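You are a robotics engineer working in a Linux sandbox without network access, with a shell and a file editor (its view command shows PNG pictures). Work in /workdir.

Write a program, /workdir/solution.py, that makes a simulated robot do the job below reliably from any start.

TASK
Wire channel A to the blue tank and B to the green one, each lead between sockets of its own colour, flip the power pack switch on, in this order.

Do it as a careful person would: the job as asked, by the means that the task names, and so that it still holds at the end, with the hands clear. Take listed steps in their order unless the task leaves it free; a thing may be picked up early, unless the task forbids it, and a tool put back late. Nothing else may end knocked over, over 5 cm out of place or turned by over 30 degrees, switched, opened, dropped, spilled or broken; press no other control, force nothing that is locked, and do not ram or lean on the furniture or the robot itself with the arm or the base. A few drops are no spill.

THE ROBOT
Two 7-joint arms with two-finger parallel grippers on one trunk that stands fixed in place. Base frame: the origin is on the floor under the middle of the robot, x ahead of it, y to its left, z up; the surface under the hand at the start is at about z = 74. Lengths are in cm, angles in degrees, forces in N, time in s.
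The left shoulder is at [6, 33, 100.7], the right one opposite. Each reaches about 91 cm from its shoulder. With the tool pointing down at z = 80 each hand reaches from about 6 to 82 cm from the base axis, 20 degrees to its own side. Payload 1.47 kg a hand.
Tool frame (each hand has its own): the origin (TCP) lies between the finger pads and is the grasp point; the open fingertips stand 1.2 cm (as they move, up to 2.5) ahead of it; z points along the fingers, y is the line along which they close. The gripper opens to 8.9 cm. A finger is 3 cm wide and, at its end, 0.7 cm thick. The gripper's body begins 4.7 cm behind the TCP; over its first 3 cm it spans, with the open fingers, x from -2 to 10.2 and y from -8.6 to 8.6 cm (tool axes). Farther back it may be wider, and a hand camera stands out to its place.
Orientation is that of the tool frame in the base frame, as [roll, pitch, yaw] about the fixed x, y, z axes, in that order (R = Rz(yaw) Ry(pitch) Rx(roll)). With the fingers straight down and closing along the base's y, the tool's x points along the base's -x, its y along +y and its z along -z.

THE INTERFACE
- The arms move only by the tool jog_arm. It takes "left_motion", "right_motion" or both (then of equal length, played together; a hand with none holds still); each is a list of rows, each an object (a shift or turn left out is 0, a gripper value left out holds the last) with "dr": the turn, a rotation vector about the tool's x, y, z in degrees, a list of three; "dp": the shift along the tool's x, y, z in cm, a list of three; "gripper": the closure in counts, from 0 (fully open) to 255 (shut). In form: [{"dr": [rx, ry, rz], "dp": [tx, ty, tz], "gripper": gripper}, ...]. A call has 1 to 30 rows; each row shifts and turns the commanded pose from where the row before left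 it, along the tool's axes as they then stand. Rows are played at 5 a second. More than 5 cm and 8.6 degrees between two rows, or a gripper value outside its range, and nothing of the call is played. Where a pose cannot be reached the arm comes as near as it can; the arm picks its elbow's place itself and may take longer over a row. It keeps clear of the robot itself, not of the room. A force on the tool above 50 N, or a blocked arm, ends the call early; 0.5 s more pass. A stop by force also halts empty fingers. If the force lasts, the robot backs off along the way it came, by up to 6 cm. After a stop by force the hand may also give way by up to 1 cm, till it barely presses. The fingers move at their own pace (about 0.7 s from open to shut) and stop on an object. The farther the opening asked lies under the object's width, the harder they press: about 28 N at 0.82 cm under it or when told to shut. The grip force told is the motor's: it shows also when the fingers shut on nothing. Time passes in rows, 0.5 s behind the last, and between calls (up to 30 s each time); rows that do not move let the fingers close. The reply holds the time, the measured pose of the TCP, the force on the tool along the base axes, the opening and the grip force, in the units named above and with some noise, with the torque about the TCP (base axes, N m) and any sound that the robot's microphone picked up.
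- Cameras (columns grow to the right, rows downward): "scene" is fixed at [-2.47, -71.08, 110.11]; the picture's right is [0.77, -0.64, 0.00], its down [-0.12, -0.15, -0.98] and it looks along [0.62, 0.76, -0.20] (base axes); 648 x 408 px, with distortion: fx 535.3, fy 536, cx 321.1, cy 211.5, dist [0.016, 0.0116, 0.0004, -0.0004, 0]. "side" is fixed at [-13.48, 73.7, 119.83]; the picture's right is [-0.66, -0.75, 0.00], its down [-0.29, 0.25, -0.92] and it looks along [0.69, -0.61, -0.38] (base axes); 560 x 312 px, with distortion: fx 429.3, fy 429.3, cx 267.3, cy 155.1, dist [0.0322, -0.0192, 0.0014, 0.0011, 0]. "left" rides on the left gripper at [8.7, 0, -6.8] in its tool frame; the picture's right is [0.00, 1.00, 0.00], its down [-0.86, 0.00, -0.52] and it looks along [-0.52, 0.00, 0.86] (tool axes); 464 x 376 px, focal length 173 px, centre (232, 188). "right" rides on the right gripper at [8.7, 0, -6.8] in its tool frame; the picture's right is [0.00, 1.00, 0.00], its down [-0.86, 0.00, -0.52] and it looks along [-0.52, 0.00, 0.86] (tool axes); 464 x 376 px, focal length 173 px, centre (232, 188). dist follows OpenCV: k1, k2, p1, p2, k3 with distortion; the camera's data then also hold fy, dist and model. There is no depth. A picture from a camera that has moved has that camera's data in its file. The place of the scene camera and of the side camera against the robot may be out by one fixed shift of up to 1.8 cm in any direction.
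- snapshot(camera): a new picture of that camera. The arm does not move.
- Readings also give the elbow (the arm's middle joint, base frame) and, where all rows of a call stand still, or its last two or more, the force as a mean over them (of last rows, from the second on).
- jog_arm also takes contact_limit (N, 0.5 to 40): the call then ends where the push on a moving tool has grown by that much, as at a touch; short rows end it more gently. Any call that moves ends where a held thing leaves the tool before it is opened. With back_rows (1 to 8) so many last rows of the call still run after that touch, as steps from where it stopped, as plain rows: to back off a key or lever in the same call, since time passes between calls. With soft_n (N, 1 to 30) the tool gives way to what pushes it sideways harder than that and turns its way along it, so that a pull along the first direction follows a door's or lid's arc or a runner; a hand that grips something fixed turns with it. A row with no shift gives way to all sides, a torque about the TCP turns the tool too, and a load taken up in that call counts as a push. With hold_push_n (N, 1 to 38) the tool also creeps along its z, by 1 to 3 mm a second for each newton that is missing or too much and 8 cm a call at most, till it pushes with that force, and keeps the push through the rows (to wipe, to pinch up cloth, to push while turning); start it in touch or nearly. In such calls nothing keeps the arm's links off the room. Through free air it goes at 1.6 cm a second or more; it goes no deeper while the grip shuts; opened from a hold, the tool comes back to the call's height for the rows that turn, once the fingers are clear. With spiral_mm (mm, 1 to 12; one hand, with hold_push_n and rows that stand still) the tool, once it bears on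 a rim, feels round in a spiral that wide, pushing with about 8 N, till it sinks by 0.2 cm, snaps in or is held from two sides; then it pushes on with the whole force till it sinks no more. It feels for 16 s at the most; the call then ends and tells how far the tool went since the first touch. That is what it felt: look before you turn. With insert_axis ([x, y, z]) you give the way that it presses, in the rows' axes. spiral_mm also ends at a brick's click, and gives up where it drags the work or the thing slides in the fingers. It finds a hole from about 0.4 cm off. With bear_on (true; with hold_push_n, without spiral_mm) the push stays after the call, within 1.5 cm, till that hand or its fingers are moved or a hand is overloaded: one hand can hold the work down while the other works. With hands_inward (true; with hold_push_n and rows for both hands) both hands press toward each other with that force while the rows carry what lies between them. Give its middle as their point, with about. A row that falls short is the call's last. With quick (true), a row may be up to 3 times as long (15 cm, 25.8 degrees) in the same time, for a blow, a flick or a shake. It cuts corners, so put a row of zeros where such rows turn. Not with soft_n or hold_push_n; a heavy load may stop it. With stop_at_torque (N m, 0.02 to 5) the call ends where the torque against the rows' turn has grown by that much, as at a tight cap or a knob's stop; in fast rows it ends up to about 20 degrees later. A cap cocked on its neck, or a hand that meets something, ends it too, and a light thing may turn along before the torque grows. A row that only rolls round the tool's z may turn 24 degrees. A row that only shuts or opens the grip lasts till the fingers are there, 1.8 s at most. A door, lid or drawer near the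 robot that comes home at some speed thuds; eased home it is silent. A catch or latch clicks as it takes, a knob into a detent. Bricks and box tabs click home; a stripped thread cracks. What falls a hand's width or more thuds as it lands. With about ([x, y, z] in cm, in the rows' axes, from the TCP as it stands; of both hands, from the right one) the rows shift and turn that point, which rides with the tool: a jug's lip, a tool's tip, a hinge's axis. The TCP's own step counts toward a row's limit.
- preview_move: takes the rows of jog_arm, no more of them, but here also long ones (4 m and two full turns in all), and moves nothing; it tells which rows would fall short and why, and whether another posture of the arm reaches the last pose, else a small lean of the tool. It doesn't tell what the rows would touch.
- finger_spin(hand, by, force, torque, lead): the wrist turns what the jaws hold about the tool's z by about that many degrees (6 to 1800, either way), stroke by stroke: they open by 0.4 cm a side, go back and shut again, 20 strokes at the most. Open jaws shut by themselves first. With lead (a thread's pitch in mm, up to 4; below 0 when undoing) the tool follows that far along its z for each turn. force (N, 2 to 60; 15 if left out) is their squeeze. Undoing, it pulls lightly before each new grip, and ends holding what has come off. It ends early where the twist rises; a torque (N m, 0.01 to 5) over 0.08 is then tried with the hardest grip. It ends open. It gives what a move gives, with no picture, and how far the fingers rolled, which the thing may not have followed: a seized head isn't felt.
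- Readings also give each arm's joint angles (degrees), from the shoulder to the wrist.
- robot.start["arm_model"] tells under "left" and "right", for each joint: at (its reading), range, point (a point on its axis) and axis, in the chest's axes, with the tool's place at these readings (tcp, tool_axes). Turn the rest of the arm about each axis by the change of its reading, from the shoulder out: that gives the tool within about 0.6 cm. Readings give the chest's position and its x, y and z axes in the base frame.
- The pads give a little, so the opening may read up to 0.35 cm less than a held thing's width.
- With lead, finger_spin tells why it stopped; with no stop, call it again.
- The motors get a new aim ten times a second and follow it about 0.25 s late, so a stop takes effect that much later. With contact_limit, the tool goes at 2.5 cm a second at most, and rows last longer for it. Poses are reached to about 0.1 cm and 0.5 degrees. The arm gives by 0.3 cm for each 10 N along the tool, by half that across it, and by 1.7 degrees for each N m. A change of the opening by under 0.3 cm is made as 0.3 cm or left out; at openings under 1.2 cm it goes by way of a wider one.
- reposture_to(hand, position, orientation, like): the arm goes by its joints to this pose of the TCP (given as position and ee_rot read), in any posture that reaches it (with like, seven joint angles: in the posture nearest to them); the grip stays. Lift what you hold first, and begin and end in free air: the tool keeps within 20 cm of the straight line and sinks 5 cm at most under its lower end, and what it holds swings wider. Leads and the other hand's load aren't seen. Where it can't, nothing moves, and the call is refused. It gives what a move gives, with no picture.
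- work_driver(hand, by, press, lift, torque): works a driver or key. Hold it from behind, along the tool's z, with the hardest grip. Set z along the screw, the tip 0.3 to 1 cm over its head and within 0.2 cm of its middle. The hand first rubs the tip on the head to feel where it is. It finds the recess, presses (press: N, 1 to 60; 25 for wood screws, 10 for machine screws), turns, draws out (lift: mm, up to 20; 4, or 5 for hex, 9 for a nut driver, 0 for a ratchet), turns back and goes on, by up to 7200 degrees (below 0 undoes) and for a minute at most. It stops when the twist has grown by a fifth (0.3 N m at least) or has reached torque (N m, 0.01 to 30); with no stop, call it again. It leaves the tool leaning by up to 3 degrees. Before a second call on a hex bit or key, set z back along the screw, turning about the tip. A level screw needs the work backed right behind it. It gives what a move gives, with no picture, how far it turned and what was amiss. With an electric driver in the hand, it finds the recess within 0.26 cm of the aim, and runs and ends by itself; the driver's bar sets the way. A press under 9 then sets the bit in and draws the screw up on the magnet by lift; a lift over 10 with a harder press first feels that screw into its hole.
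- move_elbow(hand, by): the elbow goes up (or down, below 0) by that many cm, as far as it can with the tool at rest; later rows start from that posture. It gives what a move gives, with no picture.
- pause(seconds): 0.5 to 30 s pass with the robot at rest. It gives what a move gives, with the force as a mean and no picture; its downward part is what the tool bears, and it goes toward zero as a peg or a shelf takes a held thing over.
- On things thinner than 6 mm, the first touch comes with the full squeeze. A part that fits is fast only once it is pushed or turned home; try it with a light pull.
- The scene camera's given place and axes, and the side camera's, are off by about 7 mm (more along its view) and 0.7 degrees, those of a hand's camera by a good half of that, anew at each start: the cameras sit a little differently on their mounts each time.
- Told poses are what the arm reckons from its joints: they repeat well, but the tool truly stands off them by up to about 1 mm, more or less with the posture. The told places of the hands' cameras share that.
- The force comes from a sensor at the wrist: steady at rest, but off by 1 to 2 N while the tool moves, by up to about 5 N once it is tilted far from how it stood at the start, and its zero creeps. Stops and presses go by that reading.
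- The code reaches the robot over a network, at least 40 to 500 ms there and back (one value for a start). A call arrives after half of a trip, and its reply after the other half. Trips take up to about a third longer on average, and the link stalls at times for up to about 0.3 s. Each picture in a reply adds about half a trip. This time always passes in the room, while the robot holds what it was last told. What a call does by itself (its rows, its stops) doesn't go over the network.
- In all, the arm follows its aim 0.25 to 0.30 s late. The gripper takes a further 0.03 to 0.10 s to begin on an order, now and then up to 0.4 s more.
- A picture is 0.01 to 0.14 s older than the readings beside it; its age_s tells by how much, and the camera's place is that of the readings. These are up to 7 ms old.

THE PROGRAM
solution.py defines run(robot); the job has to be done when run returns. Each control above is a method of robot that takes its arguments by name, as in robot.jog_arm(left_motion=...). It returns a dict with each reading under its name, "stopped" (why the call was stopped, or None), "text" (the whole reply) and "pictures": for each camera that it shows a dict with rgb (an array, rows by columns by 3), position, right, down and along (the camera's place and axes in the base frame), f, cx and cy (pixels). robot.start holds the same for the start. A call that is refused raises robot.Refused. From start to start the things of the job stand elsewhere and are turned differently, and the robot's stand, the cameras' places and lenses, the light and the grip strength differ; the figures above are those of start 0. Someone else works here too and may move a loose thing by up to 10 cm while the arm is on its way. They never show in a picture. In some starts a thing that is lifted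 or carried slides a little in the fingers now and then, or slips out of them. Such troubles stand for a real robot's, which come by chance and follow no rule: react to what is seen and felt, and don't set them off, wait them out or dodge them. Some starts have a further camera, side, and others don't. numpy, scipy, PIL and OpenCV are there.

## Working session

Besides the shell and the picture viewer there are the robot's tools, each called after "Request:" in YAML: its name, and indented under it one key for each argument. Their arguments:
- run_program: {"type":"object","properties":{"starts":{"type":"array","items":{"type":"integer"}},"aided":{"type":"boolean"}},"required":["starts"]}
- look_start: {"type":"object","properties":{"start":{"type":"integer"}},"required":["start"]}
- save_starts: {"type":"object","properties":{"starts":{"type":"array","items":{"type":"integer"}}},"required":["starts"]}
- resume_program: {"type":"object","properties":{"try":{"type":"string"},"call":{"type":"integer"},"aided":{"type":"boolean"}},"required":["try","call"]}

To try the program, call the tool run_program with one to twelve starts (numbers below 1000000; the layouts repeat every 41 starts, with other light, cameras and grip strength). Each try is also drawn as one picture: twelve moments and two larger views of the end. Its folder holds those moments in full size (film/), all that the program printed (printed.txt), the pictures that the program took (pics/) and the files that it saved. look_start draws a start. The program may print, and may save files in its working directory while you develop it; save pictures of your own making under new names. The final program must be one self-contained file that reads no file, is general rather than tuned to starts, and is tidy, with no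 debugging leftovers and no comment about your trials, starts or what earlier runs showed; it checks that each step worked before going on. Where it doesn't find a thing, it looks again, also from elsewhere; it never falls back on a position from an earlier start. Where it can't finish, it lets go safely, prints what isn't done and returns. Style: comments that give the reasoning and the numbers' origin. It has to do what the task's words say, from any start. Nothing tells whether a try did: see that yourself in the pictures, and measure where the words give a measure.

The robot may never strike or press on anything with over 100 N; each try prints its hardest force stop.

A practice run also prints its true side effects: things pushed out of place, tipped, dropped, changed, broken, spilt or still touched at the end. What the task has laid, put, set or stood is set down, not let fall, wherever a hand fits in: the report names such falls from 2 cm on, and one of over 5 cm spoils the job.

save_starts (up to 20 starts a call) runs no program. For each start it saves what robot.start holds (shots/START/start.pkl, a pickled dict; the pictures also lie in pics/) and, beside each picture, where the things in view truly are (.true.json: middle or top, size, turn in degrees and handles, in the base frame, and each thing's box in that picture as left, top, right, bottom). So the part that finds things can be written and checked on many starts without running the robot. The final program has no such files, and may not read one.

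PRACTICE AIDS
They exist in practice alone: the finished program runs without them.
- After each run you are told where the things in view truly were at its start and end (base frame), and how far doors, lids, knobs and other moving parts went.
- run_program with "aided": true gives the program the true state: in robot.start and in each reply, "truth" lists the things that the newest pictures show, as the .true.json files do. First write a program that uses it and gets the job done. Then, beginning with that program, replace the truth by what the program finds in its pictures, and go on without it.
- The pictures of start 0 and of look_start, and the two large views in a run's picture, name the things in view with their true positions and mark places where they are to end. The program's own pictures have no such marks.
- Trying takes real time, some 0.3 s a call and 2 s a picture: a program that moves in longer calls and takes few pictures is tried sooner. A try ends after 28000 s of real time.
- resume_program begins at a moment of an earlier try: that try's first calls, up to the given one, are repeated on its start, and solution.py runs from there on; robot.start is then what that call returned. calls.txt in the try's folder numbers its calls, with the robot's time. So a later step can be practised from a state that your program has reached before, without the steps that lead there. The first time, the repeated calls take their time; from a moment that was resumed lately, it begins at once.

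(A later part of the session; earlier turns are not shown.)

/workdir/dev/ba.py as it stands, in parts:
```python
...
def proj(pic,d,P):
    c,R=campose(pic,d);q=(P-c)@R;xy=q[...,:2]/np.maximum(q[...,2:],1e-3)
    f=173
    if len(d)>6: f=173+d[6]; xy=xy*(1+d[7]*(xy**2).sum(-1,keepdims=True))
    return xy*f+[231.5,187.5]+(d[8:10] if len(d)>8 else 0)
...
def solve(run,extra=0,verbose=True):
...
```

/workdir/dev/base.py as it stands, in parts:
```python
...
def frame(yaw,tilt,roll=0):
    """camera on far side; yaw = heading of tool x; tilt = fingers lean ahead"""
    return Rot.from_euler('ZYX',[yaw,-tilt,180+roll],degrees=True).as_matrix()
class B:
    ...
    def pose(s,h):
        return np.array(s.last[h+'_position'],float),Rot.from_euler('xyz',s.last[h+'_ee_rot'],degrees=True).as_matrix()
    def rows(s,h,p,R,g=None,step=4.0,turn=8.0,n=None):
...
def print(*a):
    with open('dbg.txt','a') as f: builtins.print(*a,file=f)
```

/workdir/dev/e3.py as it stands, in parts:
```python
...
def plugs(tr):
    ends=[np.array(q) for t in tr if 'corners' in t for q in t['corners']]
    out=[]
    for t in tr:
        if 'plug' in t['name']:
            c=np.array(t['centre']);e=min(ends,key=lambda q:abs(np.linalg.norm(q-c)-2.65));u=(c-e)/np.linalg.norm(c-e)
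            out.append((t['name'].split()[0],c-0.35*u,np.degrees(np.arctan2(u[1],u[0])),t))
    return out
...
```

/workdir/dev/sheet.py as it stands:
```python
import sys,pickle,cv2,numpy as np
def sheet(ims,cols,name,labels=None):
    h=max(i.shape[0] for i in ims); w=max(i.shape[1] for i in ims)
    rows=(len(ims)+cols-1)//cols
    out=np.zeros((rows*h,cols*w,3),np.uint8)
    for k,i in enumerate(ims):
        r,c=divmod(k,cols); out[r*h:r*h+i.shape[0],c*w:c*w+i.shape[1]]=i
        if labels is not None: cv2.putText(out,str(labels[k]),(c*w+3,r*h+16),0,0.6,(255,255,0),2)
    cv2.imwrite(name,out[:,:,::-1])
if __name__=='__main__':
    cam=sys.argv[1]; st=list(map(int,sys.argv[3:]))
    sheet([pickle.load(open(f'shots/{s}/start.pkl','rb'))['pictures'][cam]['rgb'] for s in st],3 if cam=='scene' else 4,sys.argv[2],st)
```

```bash
mkdir -p /workdir/src; cd /workdir/src; cat > 00_head.py <<'E'
"""Wire a twin power pack to two blotting tanks, then switch it on.

Each hand works on its own side. It takes a plug from above, with its camera over
the pin, looks at pin and socket in one picture and pushes the plug home by feel.
Everything is found with the hand cameras, which are calibrated first.

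Lengths are in cm, angles in degrees, forces in N. The sizes of the things were
measured in calibrated pictures; those of the gripper are from its data and outline.
"""
from dataclasses import dataclass, field
from itertools import product

import cv2
import numpy as np
from scipy.ndimage import map_coordinates
from scipy.optimize import least_squares, linear_sum_assignment, minimize
from scipy.spatial.transform import Rotation

UP = np.array([0.0, 0.0, 1.0])
TABLE = 74.0                    # height of the bench, from the robot's data

# A socket is a flat coloured ring round a hole, at one height on pack and tanks.
SOCKET_Z = TABLE + 4.8
RING_OUTER, RING_INNER, HOLE = 0.95, 0.47, 0.25     # radii
LID_BOTTOM = TABLE + 3.7        # a tank is coloured from here up
ROCKER_Z = TABLE + 9.7          # middle of the rocker's face
ROCKER_BACK = 2.3               # its pivot, behind the pack's front

# A plug is a square bar with a pin in front and a tapered boot behind.
BODY_LENGTH, BODY_WIDTH, PIN_LENGTH, BOOT_LENGTH = 3.0, 1.2, 1.7, 1.0
PLUG_Z = TABLE + BODY_WIDTH / 2

TIP = 2.5           # nearly shut fingertips stand this far ahead of the TCP
FINGER_HALF = 1.5   # half a finger's width
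WIDE = 8.9          # the full opening
TILT = 10.0         # lifts the camera over the cases, and costs little pad on the plug


class Trouble(Exception):
    """A step did not work; the message says which."""


E
cat > 10_geom.py <<'E'
# ---------------------------------------------------------------- geometry

def ahead(yaw):
    """The level unit vector of a heading."""
    return np.array([np.cos(np.radians(yaw)), np.sin(np.radians(yaw)), 0.0])


def level_axes(yaw):
    """Rows: along the heading, to its left, up."""
    return np.array([ahead(yaw), ahead(yaw + 90), UP])


def wrap(angle, middle=0.0):
    """The same angle, within half a turn of middle."""
    return (angle - middle + 180) % 360 - 180 + middle


def box(xs, ys, zs):
    """All points with these coordinates: a box's corners, or a grid."""
    return np.array(list(product(xs, ys, zs)), float)


def hull_distance(corners, points):
    """Signed distance of 2D points from the convex hull of corners; below 0 inside."""
    hull = cv2.convexHull(corners.astype(np.float32))[:, 0].astype(float)
    sides = np.roll(hull, -1, axis=0) - hull
    normals = np.c_[sides[:, 1], -sides[:, 0]] / np.linalg.norm(sides, axis=1)[:, None]
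    return (points @ normals.T - (hull * normals).sum(1)).max(-1)


def make_pose(tips, yaw, tilt=TILT, lean=0.0):
    """A hand's pose: the point between the shut fingertips and three angles.

    yaw is the heading of the camera's side, tilt swings the fingers toward that
    heading, and lean rolls the hand about it.
    """
    return np.r_[tips, yaw, lean, tilt]


def tool_frame(pose):
    """The TCP and the tool's axes (columns) of a pose."""
    axes = Rotation.from_euler("ZXY", pose[3:] * [1, 1, -1], degrees=True).as_matrix()
    axes = axes * [1, -1, -1]
    return pose[:3] - TIP * axes[:, 2], axes


def gripper_parts(opening):
    """Corner points of the gripper's convex parts, in the tool frame.

    Each finger rides on a parallelogram of 5.5 cm links, so its knuckle stands far
    out even when the jaws are nearly shut.
    """
    def joint(y, z):
        return box((-1.5, 1.5), (y - 0.8, y + 0.8), (z - 0.8, z + 0.8))

    pad = opening / 2
    swing = np.arcsin((pad - 0.9) / 5.5)
    tip = 5.5 * np.cos(swing) - 3.0
    inner, outer = joint(pad + 1.1, tip - 4.6), joint(pad + 2.6, tip - 6.1)
    knuckle = joint(3.5 + 5 * np.sin(swing + 0.33), 5 * np.cos(swing + 0.33) - 9.1)
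    half = [box((-1.5, 1.5), (pad, pad + 0.8), (tip - 4.2, tip)),
            box((-0.9, 0.9), (pad, pad + 1.5), (tip - 4.2, tip - 1.3)),
            np.r_[inner, outer, joint(2.0, -7.6)],
            np.r_[outer, knuckle, joint(3.5, -9.1)]]
    body = np.r_[box((-2.2, 2.2), (-4.2, 4.2), (-4.5,)), box((-3.8, 3.8), (-5.3, 5.3), (-9.0,))]
    return half + [part * [1, -1, 1] for part in half] + [body]


# ---------------------------------------------------------------- the things

@dataclass(eq=False)
class Case:
    """The pack or a tank. Its own axes: into its front, to the left, up."""
    name: str
    size: tuple                 # depth, width, height
    place: np.ndarray = None    # x and y of the middle of its front, heading into it
    sockets: list = field(default_factory=list)

    def to_base(self, points, place=None):
        """Points given in the case's axes (heights from the floor), in the base frame."""
        x, y, yaw = self.place if place is None else place
        return np.asarray(points) @ level_axes(yaw) + [x, y, 0]

    def corners(self, place=None, bottom=TABLE, margin=0.0):
        depth, width, height = self.size
        half = width / 2 + margin
        return self.to_base(
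            box((-margin, depth + margin), (-half, half), (bottom, TABLE + height)), place)

    def distance(self, points):
        """Distance from the case, from what stands on its top and from its plugs."""
        depth, width, height = self.size
        top = TABLE + height
        knob = ROCKER_BACK if self.name == "pack" else depth / 2    # rocker or handle
        solids = [((0, -width / 2, TABLE), (depth, width / 2, top)),
                  ((knob - 1.6, -2.6, top), (knob + 1.6, 2.6, top + 1.2))]
        solids += [((-BODY_LENGTH - BOOT_LENGTH, s.left - 0.6, SOCKET_Z - 0.6),
                    (0, s.left + 0.6, SOCKET_Z + 0.6)) for s in self.sockets if s.plug]
        own = (points - [*self.place[:2], 0]) @ level_axes(self.place[2]).T
        return np.min([np.linalg.norm(own - np.clip(own, low, high), axis=-1)
                       for low, high in solids], axis=0)


@dataclass(eq=False)
class Socket:
    case: Case
    name: str
    colour: str
    left: float                 # from the middle of the front
    plug: object = None         # the plug that is home in it

    def mouth(self, place=None):
        return self.case.to_base([0, self.left, SOCKET_Z], place)


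@dataclass(eq=False)
class Plug:
    colour: str
    centre: np.ndarray          # of the body
    yaw: float                  # where the pin points
    score: float = 0.0          # how well it matched the picture, up to about 1


E
cat > 20_view.py <<'E'
# ---------------------------------------------------------------- pictures

# The hand camera as specified: its place, and the columns right, down and along.
CAMERA_PLACE = np.array([8.65, 0.0, -6.8])
CAMERA_AXES = Rotation.from_euler("xyz", [-31.15, 0, 90], degrees=True).as_matrix()

# Straight pieces of one open finger's outline (tool frame), with a count of samples.
# Walking along them in the picture, the dark finger is on the right.
FINGER_EDGES = [((1.499, -5.211, 0.201), (1.513, -5.194, 0.950), 6),
                ((1.455, -5.020, 1.118), (1.454, -4.720, 1.118), 3),
                ((1.100, -4.492, 1.142), (-1.100, -4.492, 1.133), 12),
                ((-1.380, -4.432, 0.799), (-1.412, -4.446, -2.001), 16),
                ((1.050, -6.969, -4.244), (1.018, -6.372, -3.613), 12)]


class Camera:
    """A hand's pinhole camera. error is its mount's shift and turn, in its own axes."""

    def __init__(self, picture):
        self.focal = picture["f"]
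        self.centre = np.array([picture["cx"], picture["cy"]]) - 0.5    # in pixel indices
        self.error = np.zeros(6)

    def mount(self):
        turn = Rotation.from_rotvec(self.error[3:], degrees=True).as_matrix()
        return CAMERA_PLACE + CAMERA_AXES @ self.error[:3], CAMERA_AXES @ turn

    def project(self, points):
        """Pixels of points given in the tool frame."""
        place, axes = self.mount()
        seen = (points - place) @ axes
        return self.focal * seen[..., :2] / np.maximum(seen[..., 2:], 0.5) + self.centre

    def finger_outline(self, shifts=0.0):
        """Pixels on both open fingers' outlines, and the outward normals there."""
        points = np.concatenate([np.linspace(a, b, n) for a, b, n in FINGER_EDGES])
        ways = np.concatenate([[np.subtract(b, a)] * n for a, b, n in FINGER_EDGES])
        points = np.r_[points, points * [1, -1, 1]] - shifts
        pixels = self.project(points)
        ways = self.project(points + 0.01 * np.r_[ways, ways * [-1, 1, -1]]) - pixels
        ways /= np.linalg.norm(ways, axis=-1, keepdims=True)
        return pixels, ways[..., ::-1] * [1, -1]

    def search_mount(self, rgb):
        """Shift the mount to where the fingers' outline has most contrast, coarse to fine."""
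        grey = np.log(rgb.max(2) + np.float32(20))
        for step, count, reach in ((0.15, 12, 3.0), (0.04, 5, 1.5)):
            smooth = cv2.GaussianBlur(grey, (0, 0), reach / 2)
            line = step * np.arange(-count, count + 1)
            shifts = box(line, line, line)
            pixels, normals = self.finger_outline((shifts @ CAMERA_AXES.T)[:, None])
            outside, inside = (sample(smooth, pixels + s * normals) for s in (reach, -reach))
            self.error[:3] += shifts[np.minimum(outside - inside, 1.0).mean(1).argmax()]

    def finger_edges(self, rgb):
        """The outline as seen, to a fraction of a pixel, and which samples are sound."""
        pixels, normals = self.finger_outline()
        steps = np.arange(-4, 4.01, 0.25)
        lines = pixels[:, None] + steps[:, None] * normals[:, None]
        grey = cv2.GaussianBlur(rgb.mean(2), (0, 0), 0.7)
        slope = np.gradient(sample(grey, lines, order=3), axis=1)
        weight = np.clip(slope - slope.max(1, keepdims=True) / 2, 1e-9, None)
        found = pixels + (weight @ steps / weight.sum(1))[:, None] * normals
        return found, (slope.max(1) > 2) & within(rgb, pixels, 4)


def sample(image, pixels, order=1):
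    return map_coordinates(image, [pixels[..., 1], pixels[..., 0]], order=order, mode="nearest")


def within(image, pixels, margin=0):
    size = np.array(image.shape[1::-1])
    return ((pixels >= margin) & (pixels <= size - 1 - margin)).all(-1)


def disc(diameter):
    size = int(diameter) | 1
    return cv2.getStructuringElement(cv2.MORPH_ELLIPSE, (size, size))


def tint(rgb, colour):
    """How strongly pixels are red, green or blue: near 0 for grey, over 0.2 for the paints."""
    red, green, blue = np.moveaxis(rgb.astype(np.float32), -1, 0)
    excess = {"red": red - np.maximum(green, blue), "green": green - np.maximum(red, blue),
              "blue": blue - (red + green) / 2}[colour]
    return excess / (red + green + blue + 30)    # the 30 quiets the grain in dark places


class View:
    """A hand camera's picture, with the tool's frame at that moment."""

    def __init__(self, camera, rgb, tcp, axes, opening):
        self.camera, self.rgb, self.tcp, self.axes, self.opening = camera, rgb, tcp, axes, opening

    def eye(self):
        return self.tcp + self.axes @ self.camera.mount()[0]

    def project(self, points):
        return self.camera.project((points - self.tcp) @ self.axes)

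    def drop(self, pixels, z):
        """Where the rays through these pixels meet the level plane at height z."""
        flat = (np.asarray(pixels, float) - self.camera.centre) / self.camera.focal
        rays = np.insert(flat, 2, 1.0, axis=-1) @ (self.axes @ self.camera.mount()[1]).T
        eye = self.eye()
        return eye + rays * (z - eye[2]) / np.minimum(rays[..., 2:], -0.05)

    def clear(self, solids=()):
        """Mask of the pixels that neither the gripper nor these convex solids cover."""
        outlines = [self.camera.project(part) for part in gripper_parts(self.opening)]
        mask = np.ones(self.rgb.shape[:2], np.uint8)
        for outline in outlines + [self.project(solid) for solid in solids]:
            cv2.fillConvexPoly(mask, cv2.convexHull(outline.round().astype(np.int32)), 0)
        return cv2.erode(mask, disc(5), borderValue=0)

    def unwarp(self, points, image=None):
        """The picture, or a mask of its size, sampled at a 2D grid of points in space."""
        image = self.rgb if image is None else image
        pixels = self.project(points).astype(np.float32)
        return cv2.remap(image.astype(np.float32), pixels, None, cv2.INTER_LINEAR)


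def plane(origin, across, down, columns, rows):
    """A grid of points in space: origin + column * across + row * down."""
    return origin + columns[None, :, None] * across + rows[:, None, None] * down


# ---------------------------------------------------------------- finding the cases

def painted_patches(view, colour, z):
    """Outlines of a paint in a view, dropped to height z: (area, outline, free) each.

    free tells which outline points are the paint's own edge, not that of a finger
    or of the picture.
    """
    mask = (tint(cv2.GaussianBlur(view.rgb, (0, 0), 0.8), colour) > 0.1).astype(np.uint8)
    clear = cv2.erode(view.clear(), disc(3))
    patches = []
    for contour in cv2.findContours(mask, cv2.RETR_EXTERNAL, cv2.CHAIN_APPROX_NONE)[0]:
        pixels = contour[:, 0]
        outline = view.drop(pixels, z)[:, :2]
        # Blue table legs and the next bench are beyond the arms' reach.
        if len(pixels) >= 8 and np.all(np.abs(outline.mean(0) - [65, 0]) < [35, 55]):
            patches.append((cv2.contourArea(outline.astype(np.float32)), outline,
                            clear[pixels[:, 1], pixels[:, 0]] > 0))
    return patches


def find_tank(tank, views):
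    """Place a tank by fitting its lid's silhouette to the paint. Tells whether it fits."""
    top = TABLE + tank.size[2]
    seen = []
    for view in views:
        area, outline, free = max(painted_patches(view, tank.name, top),
                                  key=lambda patch: patch[0], default=(0, None, None))
        if area > 100 and free.sum() > 40:      # a lid's top alone has 260 cm2
            seen.append((view, outline[free]))
    if not seen:
        return False

    def misfit(place):
        corners = tank.corners(place, LID_BOTTOM)
        return np.concatenate([hull_distance(view.drop(view.project(corners), top)[:, :2], edge)
                               for view, edge in seen])

    middle = np.concatenate([edge for _, edge in seen]).mean(0)
    fit = min((least_squares(misfit, [*(middle - 5 * ahead(yaw)[:2]), yaw],
                             loss="cauchy", f_scale=0.4) for yaw in (-35, 0, 35)),
              key=lambda result: result.cost)
    if np.median(np.abs(fit.fun)) > 0.5 or abs(fit.x[2]) > 75:
        return False
    tank.place = fit.x
    return True


def pack_front():
    """Points on the pack's front (own axes) and their colours: labels and rings on grey."""
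    points = box((0,), np.arange(-10, 10.1, 0.4), SOCKET_Z + np.arange(-1.6, 3.7, 0.4))
    colours = np.full(points.shape, 1.0)
    label = (np.abs(np.abs(points[:, 1]) - 5) < 3.5) & (np.abs(points[:, 2] - SOCKET_Z - 2.6) < 1)
    colours[label] = 0.25, 0.35, 0.55
    for left, colour in ((7.1, 0.2), (2.9, (1, 0.3, 0.3)), (-2.9, 0.2), (-7.1, (1, 0.3, 0.3))):
        colours[np.hypot(points[:, 1] - left, points[:, 2] - SOCKET_Z) < RING_OUTER] = colour
    return points, colours


def find_pack(pack, views):
    """Place the pack by its green rocker, and turn it about that till its front matches."""
    points, colours = pack_front()
    masks = [view.clear() for view in views]

    def mismatch(place):
        front = pack.to_base(points, place)[None]
        scores, weights = [0.0], [0.2]      # a front that nobody sees does not match
        for view, mask in zip(views, masks):
            shown = view.unwarp(front, mask)[0] > 0.5
            if shown.mean() > 0.3 and (front[0, 0] - view.eye()) @ ahead(place[2]) > 3:
                seen, model = view.unwarp(front)[0, shown], colours[shown]
                seen, model = seen - seen.mean(0), model - model.mean(0)
                scores.append((seen * model).sum()
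                              / (np.linalg.norm(seen) * np.linalg.norm(model) + 1e-6))
                weights.append(shown.mean())
        return -np.average(scores, weights=weights)

    rockers = [outline.mean(0) for view in views
               for area, outline, _ in painted_patches(view, "green", ROCKER_Z) if 1.5 < area < 12]
    guesses = [np.r_[rocker - ROCKER_BACK * ahead(yaw)[:2], yaw]
               for rocker in rockers for yaw in range(-40, 41, 4)]
    if not guesses:
        return False
    place, worst = refine(mismatch, min(guesses, key=mismatch), [0.5, 0.5, 3])
    if worst > -0.45:
        return False
    pack.place = place
    return True


def refine(cost, guess, steps):
    """The nearest minimum of a cost, and its value."""
    simplex = np.r_[np.zeros((1, len(steps))), np.eye(len(steps))]
    fit = minimize(lambda scaled: cost(guess + scaled * steps), simplex[0], method="Nelder-Mead",
                   options={"initial_simplex": simplex, "xatol": 0.05, "fatol": 1e-3})
    return guess + fit.x * steps, fit.fun


def find_ring(view, socket, reach):
    """The pixel of an empty socket's middle, within reach of where it is expected, or None."""
    yaw, step, radius = socket.case.place[2], 0.04, RING_OUTER + 0.2
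    sight = socket.mouth() - view.eye()
    if sight @ ahead(yaw) < 0.2 * np.linalg.norm(sight):    # the front is seen edge-on
        return None
    half, margin = int(radius / step), int(reach / step)
    line = step * np.arange(-half - margin, half + margin + 1)
    front = plane(socket.mouth(), ahead(yaw - 90), -UP, line, line)
    rgb = view.unwarp(front)
    # Red and black rings both lack green and blue; the fronts all have one of them.
    light = rgb[..., 1] + rgb[..., 2]
    away = np.hypot(*np.meshgrid(line[margin:-margin], line[margin:-margin]))
    ring = (away < RING_OUTER) & (away > RING_INNER)
    model = cv2.GaussianBlur(1 - (ring | (away < HOLE)).astype(np.float32), (0, 0), 1.5)
    scores = cv2.matchTemplate(light, model, cv2.TM_CCOEFF_NORMED,
                               mask=(away < radius).astype(np.float32))
    shown = cv2.matchTemplate(view.unwarp(front, view.clear()), ring.astype(np.float32),
                              cv2.TM_CCORR) / ring.sum()
    scores = np.where((shown > 0.97) & np.isfinite(scores), scores, 0)
    row, column = np.unravel_index(scores.argmax(), scores.shape)
    if scores[row, column] < 0.6 or not 0 < min(row, column) <= max(row, column) < 2 * margin:
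        return None
    paint = rgb[row:row + len(ring), column:column + len(ring)][ring].mean(0)
    if (tint(paint, "red") > 0.06) != (socket.colour == "red"):
        return None
    return view.project(front[row + half, column + half])


def calibrate(camera, views, cases=()):
    """Fit a camera's mount, and the cases' places, to its open-handed views.

    The fingers fix the mount's shift. Rings seen from several sides fix its turn.
    """
    for reach in (1.2, 0.5):
        edges = [camera.finger_edges(view.rgb) for view in views]
        rings = [(view, socket, find_ring(view, socket, reach))
                 for view in views for case in cases for socket in case.sockets]
        rings = [ring for ring in rings if ring[2] is not None]
        before = np.array([case.place for case in cases]).reshape(-1, 3)

        def misfit(values):
            camera.error, bloom, places = values[:6].copy(), values[6], values[7:].reshape(-1, 3)
            for case, place in zip(cases, places):
                case.place = place.copy()
            pixels, normals = camera.finger_outline()
            # Each term is divided by its scatter; bloom is how far light eats into dark edges.
            return np.concatenate(
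                [(((pixels - found) * normals).sum(1) + bloom)[sound] / 0.4
                 for found, sound in edges]
                + [(view.project(socket.mouth()) - pixel) / 0.4 for view, socket, pixel in rings]
                + [camera.error[3:] / 0.3, [bloom / 0.15], ((places - before) / [1, 1, 3]).ravel()])

        misfit(least_squares(misfit, np.r_[camera.error, 0, before.ravel()], loss="soft_l1").x)


E
cd ..; cat > dev/t_cases.py <<'E'
import glob,pickle,json,time,sys
exec(''.join(open(f).read() for f in sorted(glob.glob('/workdir/src/[0-2]*.py'))))
sys.path.insert(0,'dev')
from sheet import sheet
np.set_printoptions(precision=2,suppress=True,linewidth=200)
ims=[]
for s in range(20):
    st=pickle.load(open(f'shots/{s}/start.pkl','rb'));T={t['name']:t for f in glob.glob(f'shots/{s}/pics/*.true.json') for t in json.load(open(f))['things']}
    V=[];t0=time.time()
    for h in('left','right'):
        p=st['pictures'][h];c=Camera(p);c.search_mount(p['rgb'])
        v=View(c,p['rgb'],np.array(st[h+'_position']),Rotation.from_euler('xyz',st[h+'_ee_rot'],degrees=True).as_matrix(),8.88);calibrate(c,[v]);V.append(v)
    C=[Case('blue',(12.2,21.4,9.4)),Case('pack',(18,21,9.2)),Case('green',(12.2,21.4,9.4))]
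    ok=[find_tank(C[0],V),find_pack(C[1],V),find_tank(C[2],V)]
    out=[]
    for c,k in zip(C,ok):
        if not k: out.append('NONE');continue
        if c.name=='pack':
            t=T['power pack switch'];yaw=np.degrees(np.arctan2(-t['axis'][0],t['axis'][1]));tr=np.r_[(t['centre']-2.3*ahead(yaw))[:2],yaw]
        else:
            t=T.get(c.name+' blotting tank')
            tr=np.r_[(t['centre']-6.1*ahead(t['yaw']+90))[:2],t['yaw']+90] if t else None
        out.append(f'{c.place.round(0)}'+(f' e{(c.place-tr).round(1)}' if tr is not None else ''))
    print(s,'%.1f'%(time.time()-t0),V[0].camera.error[:3],V[1].camera.error[:3],*out)
    if s in(1,2,13,14):
        v=V[0];im=v.rgb.copy();im[v.clear()==0]//=2;im[v.clear()==0,0]+=80;ims.append(im)
sheet(ims,4,'view/a.png')
E
python3 dev/t_cases.py
```

```text
0 1.2 [ 0.15 -0.28 -0.69] [-0.2  -0.08 -0.63] NONE [61.  5.  6.] e[ 0.  -0.  -0.1] NONE
1 1.3 [-0.19 -0.22 -0.96] [-0.02 -0.41  0.02] NONE NONE NONE
2 1.3 [-0.   -0.11  0.24] [ 0.07 -0.15 -0.54] NONE NONE NONE
3 1.4 [-0.18 -0.08  0.5 ] [0.11 0.11 0.42] NONE [51.  0. -8.] e[-0.   0.1 -0. ] NONE
4 0.9 [-0.03 -0.08 -0.54] [0.12 0.14 0.75] NONE NONE NONE
5 1.4 [ 0.22 -0.17  0.58] [ 0.13  0.05 -0.96] NONE NONE NONE
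6 1.4 [0.08 0.01 0.17] [-0.05  0.27 -0.09] NONE NONE NONE
7 1.3 [-0.06 -0.19  0.1 ] [-0.18  0.08 -0.11] NONE [57. -6.  1.] e[ 0.  -0.1  0.2] NONE
8 0.9 [-0.39  0.11 -0.  ] [-0.18 -0.1  -0.8 ] NONE NONE NONE
9 1.2 [-0.33 -0.56  0.45] [-0.34 -0.45 -0.96] NONE NONE NONE
10 1.0 [-0.2  -0.15  0.49] [-0.14 -0.22 -0.51] NONE [60. -6.  8.] e[-0.1  0.  -0.1] NONE
11 1.2 [-0.11 -0.3   0.68] [ 0.22 -0.    0.04] NONE [56.  5.  7.] e[-0.1 -0.1 -0. ] NONE
12 1.2 [ 0.42  0.36 -0.94] [ 0.17 -0.01 -0.68] NONE NONE NONE
13 1.5 [0.08 0.15 0.06] [ 0.2   0.3  -0.05] NONE [66.  5. -4.] e[0.1 0.1 0.9] NONE
14 1.3 [-0.52  0.05  1.05] [-0.13 -0.11  0.03] NONE NONE NONE
15 1.1 [-0.31  0.08 -0.51] [ 0.08 -0.34  0.24] NONE [50.  0. -2.] e[-0.1 -0.2 -0.5] NONE
16 1.0 [0.18 0.08 0.28] [-0.37 -0.03  1.12] NONE [55. -5.  1.] e[-0.  -0.1  0. ] NONE
17 1.0 [ 0.08 -0.1   0.71] [ 0.15 -0.27 -0.24] NONE [57.  0.  9.] e[-0.1  0.   0.3] NONE
18 0.9 [-0.44  0.05 -0.44] [-0.2  -0.45  0.09] NONE NONE NONE
19 1.1 [ 0.08 -0.43 -0.68] [ 0.34 -0.05 -0.66] NONE NONE NONE
```

View /workdir/view/a.png

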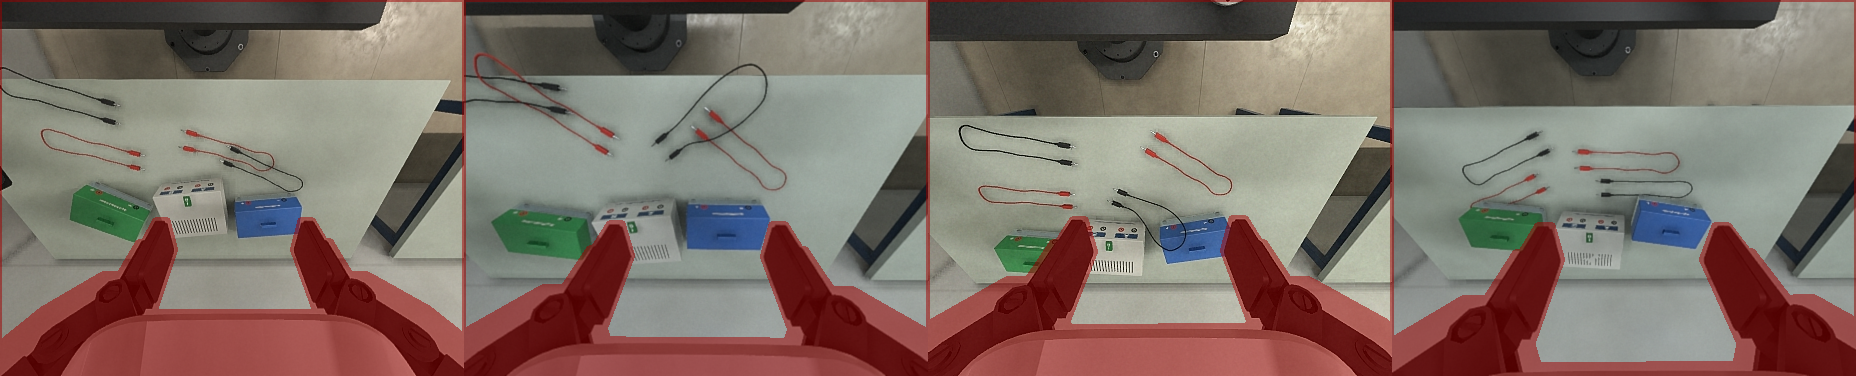

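```bash
cd /workdir; python3 - <<'E'
import re
p='src/10_geom.py';s=open(p).read()
s=s.replace("hull = cv2.convexHull(corners.astype(np.float32))[:, 0].astype(float)","hull = corners[cv2.convexHull(corners.astype(np.float32), returnPoints=False)[:, 0]]")
open(p,'w').write(s)
E
cat > dev/m5.py <<'E'
from ba import *
from sheet import sheet
L,o=solve('runs/003_start1',0,False);d,P=o['left']
u=P[3]-P[0];u[2]=0;u/=np.linalg.norm(u);c=P.mean(0);n=np.cross([0,0,1],u)
def rect(pic,d,P,u,v,w,h,s):
    gx=np.arange(-w,w,s);gy=np.arange(-h,h,s);G=P+gx[None,:,None]*u+gy[:,None,None]*v
    uv=proj(pic,d,G).astype(np.float32);im=cv2.remap(pic['rgb'],uv[...,0],uv[...,1],cv2.INTER_CUBIC)
    for x in range(-int(w),int(w)+1):
        for y in range(-int(h),int(h)+1): cv2.circle(im,(int(round((x+w)/s)),int(round((y+h)/s))),3 if x==y==0 else 1,(255,255,0),-1)
    return im
a=rect(L[3]['pic'],d,c,u,np.array([0,0,-1]),11,5,0.025);print(a[100,150],a[280,400],a[175,156],a[175,324])
b=rect(L[10]['pic'],d,c+2.3*n+[0,0,4.9],u,-n,3,5,0.025);e=rect(L[1]['pic'],d,c+2.3*n+[0,0,4.9],u,-n,3,5,0.025)
cv2.imwrite('view/a.png',np.hstack([a,b,e])[...,::-1])
E
python3 dev/m5.py
```

```text
[15 14 15] [255 255   0] [21 18 18] [24 25 23]
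```

View /workdir/view/a.png

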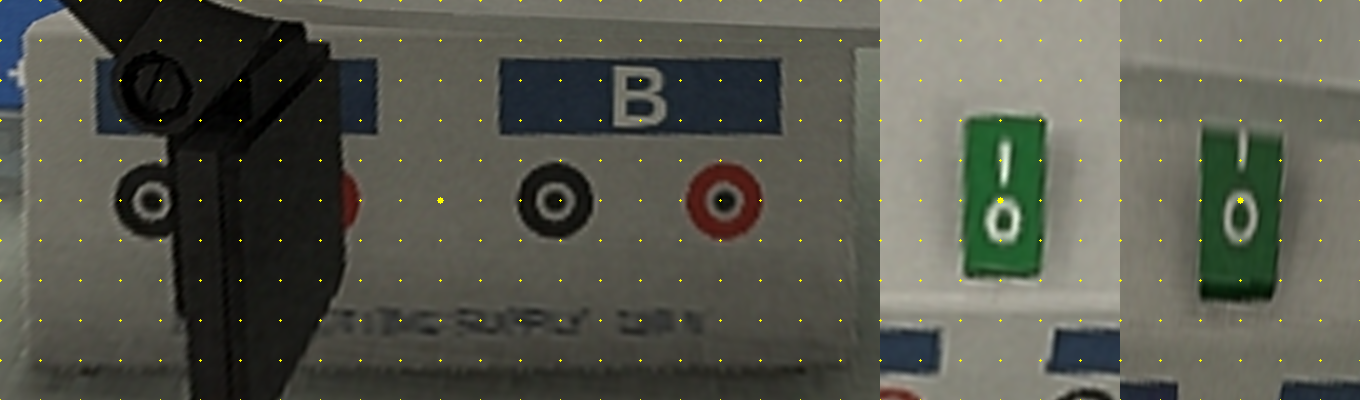

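```bash
cd /workdir && ls -la . src dev runs && cat src/00_head.py src/10_geom.py
```

```text
.:
total 40
drwxr-xr-x  9 agent agent 4096 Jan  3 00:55 .
drwxr-xr-x 22 root  root  4096 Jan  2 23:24 ..
drwxr-xr-x  2 agent agent 4096 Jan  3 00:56 dev
drwxr-xr-x  2 agent agent 4096 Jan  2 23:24 pics
drwxr-xr-x 11 agent agent 4096 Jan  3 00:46 runs
drwxr-xr-x 22 agent agent 4096 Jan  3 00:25 shots
-rw-r--r--  1 agent agent 3383 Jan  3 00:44 solution.py
drwxr-xr-x  2 agent agent 4096 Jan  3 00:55 src
drwxr-xr-x  3 agent agent 4096 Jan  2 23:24 start0
drwxr-xr-x  2 agent agent 4096 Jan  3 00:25 view

dev:
total 52216
drwxr-xr-x 2 agent agent     4096 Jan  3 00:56 .
drwxr-xr-x 9 agent agent     4096 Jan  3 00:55 ..
-rw-r--r-- 1 agent agent     2832 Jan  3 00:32 ba.py
-rw-r--r-- 1 agent agent     2258 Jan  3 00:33 base.py
-rw-r--r-- 1 agent agent 53393329 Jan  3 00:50 cams.pkl
-rw-r--r-- 1 agent agent     1056 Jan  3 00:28 e1.py
-rw-r--r-- 1 agent agent     1073 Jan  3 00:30 e2.py
-rw-r--r-- 1 agent agent     2896 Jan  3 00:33 e3.py
-rw-r--r-- 1 agent agent      644 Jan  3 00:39 e4.py
-rw-r--r-- 1 agent agent     1125 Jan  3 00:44 e5.py
-rw-r--r-- 1 agent agent     1979 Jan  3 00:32 m1.py
-rw-r--r-- 1 agent agent     1485 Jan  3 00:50 m2.py
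-rw-r--r-- 1 agent agent      639 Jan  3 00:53 m3.py
-rw-r--r-- 1 agent agent     2219 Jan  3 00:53 m4.py
-rw-r--r-- 1 agent agent      841 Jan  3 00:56 m5.py
-rw-r--r-- 1 agent agent      668 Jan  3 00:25 sheet.py
-rw-r--r-- 1 agent agent      407 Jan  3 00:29 show.py
-rw-r--r-- 1 agent agent     1054 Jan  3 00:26 stats.py
-rw-r--r-- 1 agent agent     1565 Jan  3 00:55 t_cases.py

runs:
total 44
drwxr-xr-x 11 agent agent 4096 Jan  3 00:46 .
drwxr-xr-x  9 agent agent 4096 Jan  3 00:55 ..
drwxr-xr-x  4 agent agent 4096 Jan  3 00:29 002_start16
drwxr-xr-x  4 agent agent 4096 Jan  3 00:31 003_start1
drwxr-xr-x  4 agent agent 4096 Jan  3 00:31 003_start17
drwxr-xr-x  4 agent agent 4096 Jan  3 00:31 003_start3
drwxr-xr-x  4 agent agent 4096 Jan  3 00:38 004_start17
drwxr-xr-x  4 agent agent 4096 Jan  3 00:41 005_start17
drwxr-xr-x  4 agent agent 4096 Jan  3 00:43 006_start17
drwxr-xr-x  4 agent agent 4096 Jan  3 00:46 007_start17
drwxr-xr-x  4 agent agent 4096 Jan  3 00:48 008_start17

src:
total 36
drwxr-xr-x 2 agent agent  4096 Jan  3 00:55 .
drwxr-xr-x 9 agent agent  4096 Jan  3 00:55 ..
-rw-r--r-- 1 agent agent  1718 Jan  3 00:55 00_head.py
-rw-r--r-- 1 agent agent  4846 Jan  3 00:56 10_geom.py
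-rw-r--r-- 1 agent agent 13672 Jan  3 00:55 20_view.py
"""Wire a twin power pack to two blotting tanks, then switch it on.

Each hand works on its own side. It takes a plug from above, with its camera over
the pin, looks at pin and socket in one picture and pushes the plug home by feel.
Everything is found with the hand cameras, which are calibrated first.

Lengths are in cm, angles in degrees, forces in N. The sizes of the things were
measured in calibrated pictures; those of the gripper are from its data and outline.
"""
from dataclasses import dataclass, field
from itertools import product

import cv2
import numpy as np
from scipy.ndimage import map_coordinates
from scipy.optimize import least_squares, linear_sum_assignment, minimize
from scipy.spatial.transform import Rotation

UP = np.array([0.0, 0.0, 1.0])
TABLE = 74.0                    # height of the bench, from the robot's data

# A socket is a flat coloured ring round a hole, at one height on pack and tanks.
SOCKET_Z = TABLE + 4.8
RING_OUTER, RING_INNER, HOLE = 0.95, 0.47, 0.25     # radii
LID_BOTTOM = TABLE + 3.7        # a tank is coloured from here up
ROCKER_Z = TABLE + 9.7          # middle of the rocker's face
ROCKER_BACK = 2.3               # its pivot, behind the pack's front

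# A plug is a square bar with a pin in front and a tapered boot behind.
BODY_LENGTH, BODY_WIDTH, PIN_LENGTH, BOOT_LENGTH = 3.0, 1.2, 1.7, 1.0
PLUG_Z = TABLE + BODY_WIDTH / 2

TIP = 2.5           # nearly shut fingertips stand this far ahead of the TCP
FINGER_HALF = 1.5   # half a finger's width
WIDE = 8.9          # the full opening
TILT = 10.0         # lifts the camera over the cases, and costs little pad on the plug


class Trouble(Exception):
    """A step did not work; the message says which."""


# ---------------------------------------------------------------- geometry

def ahead(yaw):
    """The level unit vector of a heading."""
    return np.array([np.cos(np.radians(yaw)), np.sin(np.radians(yaw)), 0.0])


def level_axes(yaw):
    """Rows: along the heading, to its left, up."""
    return np.array([ahead(yaw), ahead(yaw + 90), UP])


def wrap(angle, middle=0.0):
    """The same angle, within half a turn of middle."""
    return (angle - middle + 180) % 360 - 180 + middle


def box(xs, ys, zs):
    """All points with these coordinates: a box's corners, or a grid."""
    return np.array(list(product(xs, ys, zs)), float)


def hull_distance(corners, points):
    """Signed distance of 2D points from the convex hull of corners; below 0 inside."""
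    hull = corners[cv2.convexHull(corners.astype(np.float32), returnPoints=False)[:, 0]]
    sides = np.roll(hull, -1, axis=0) - hull
    normals = np.c_[sides[:, 1], -sides[:, 0]] / np.linalg.norm(sides, axis=1)[:, None]
    return (points @ normals.T - (hull * normals).sum(1)).max(-1)


def make_pose(tips, yaw, tilt=TILT, lean=0.0):
    """A hand's pose: the point between the shut fingertips and three angles.

    yaw is the heading of the camera's side, tilt swings the fingers toward that
    heading, and lean rolls the hand about it.
    """
    return np.r_[tips, yaw, lean, tilt]


def tool_frame(pose):
    """The TCP and the tool's axes (columns) of a pose."""
    axes = Rotation.from_euler("ZXY", pose[3:] * [1, 1, -1], degrees=True).as_matrix()
    axes = axes * [1, -1, -1]
    return pose[:3] - TIP * axes[:, 2], axes


def gripper_parts(opening):
    """Corner points of the gripper's convex parts, in the tool frame.

    Each finger rides on a parallelogram of 5.5 cm links, so its knuckle stands far
    out even when the jaws are nearly shut.
    """
    def joint(y, z):
        return box((-1.5, 1.5), (y - 0.8, y + 0.8), (z - 0.8, z + 0.8))

    pad = opening / 2
    swing = np.arcsin((pad - 0.9) / 5.5)
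    tip = 5.5 * np.cos(swing) - 3.0
    inner, outer = joint(pad + 1.1, tip - 4.6), joint(pad + 2.6, tip - 6.1)
    knuckle = joint(3.5 + 5 * np.sin(swing + 0.33), 5 * np.cos(swing + 0.33) - 9.1)
    half = [box((-1.5, 1.5), (pad, pad + 0.8), (tip - 4.2, tip)),
            box((-0.9, 0.9), (pad, pad + 1.5), (tip - 4.2, tip - 1.3)),
            np.r_[inner, outer, joint(2.0, -7.6)],
            np.r_[outer, knuckle, joint(3.5, -9.1)]]
    body = np.r_[box((-2.2, 2.2), (-4.2, 4.2), (-4.5,)), box((-3.8, 3.8), (-5.3, 5.3), (-9.0,))]
    return half + [part * [1, -1, 1] for part in half] + [body]


# ---------------------------------------------------------------- the things

@dataclass(eq=False)
class Case:
    """The pack or a tank. Its own axes: into its front, to the left, up."""
    name: str
    size: tuple                 # depth, width, height
    place: np.ndarray = None    # x and y of the middle of its front, heading into it
    sockets: list = field(default_factory=list)

    def to_base(self, points, place=None):
        """Points given in the case's axes (heights from the floor), in the base frame."""
        x, y, yaw = self.place if place is None else place
        return np.asarray(points) @ level_axes(yaw) + [x, y, 0]

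    def corners(self, place=None, bottom=TABLE, margin=0.0):
        depth, width, height = self.size
        half = width / 2 + margin
        return self.to_base(
            box((-margin, depth + margin), (-half, half), (bottom, TABLE + height)), place)

    def distance(self, points):
        """Distance from the case, from what stands on its top and from its plugs."""
        depth, width, height = self.size
        top = TABLE + height
        knob = ROCKER_BACK if self.name == "pack" else depth / 2    # rocker or handle
        solids = [((0, -width / 2, TABLE), (depth, width / 2, top)),
                  ((knob - 1.6, -2.6, top), (knob + 1.6, 2.6, top + 1.2))]
        solids += [((-BODY_LENGTH - BOOT_LENGTH, s.left - 0.6, SOCKET_Z - 0.6),
                    (0, s.left + 0.6, SOCKET_Z + 0.6)) for s in self.sockets if s.plug]
        own = (points - [*self.place[:2], 0]) @ level_axes(self.place[2]).T
        return np.min([np.linalg.norm(own - np.clip(own, low, high), axis=-1)
                       for low, high in solids], axis=0)


@dataclass(eq=False)
class Socket:
    case: Case
    name: str
    colour: str
    left: float                 # from the middle of the front
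    plug: object = None         # the plug that is home in it

    def mouth(self, place=None):
        return self.case.to_base([0, self.left, SOCKET_Z], place)


@dataclass(eq=False)
class Plug:
    colour: str
    centre: np.ndarray          # of the body
    yaw: float                  # where the pin points
    score: float = 0.0          # how well it matched the picture, up to about 1
```

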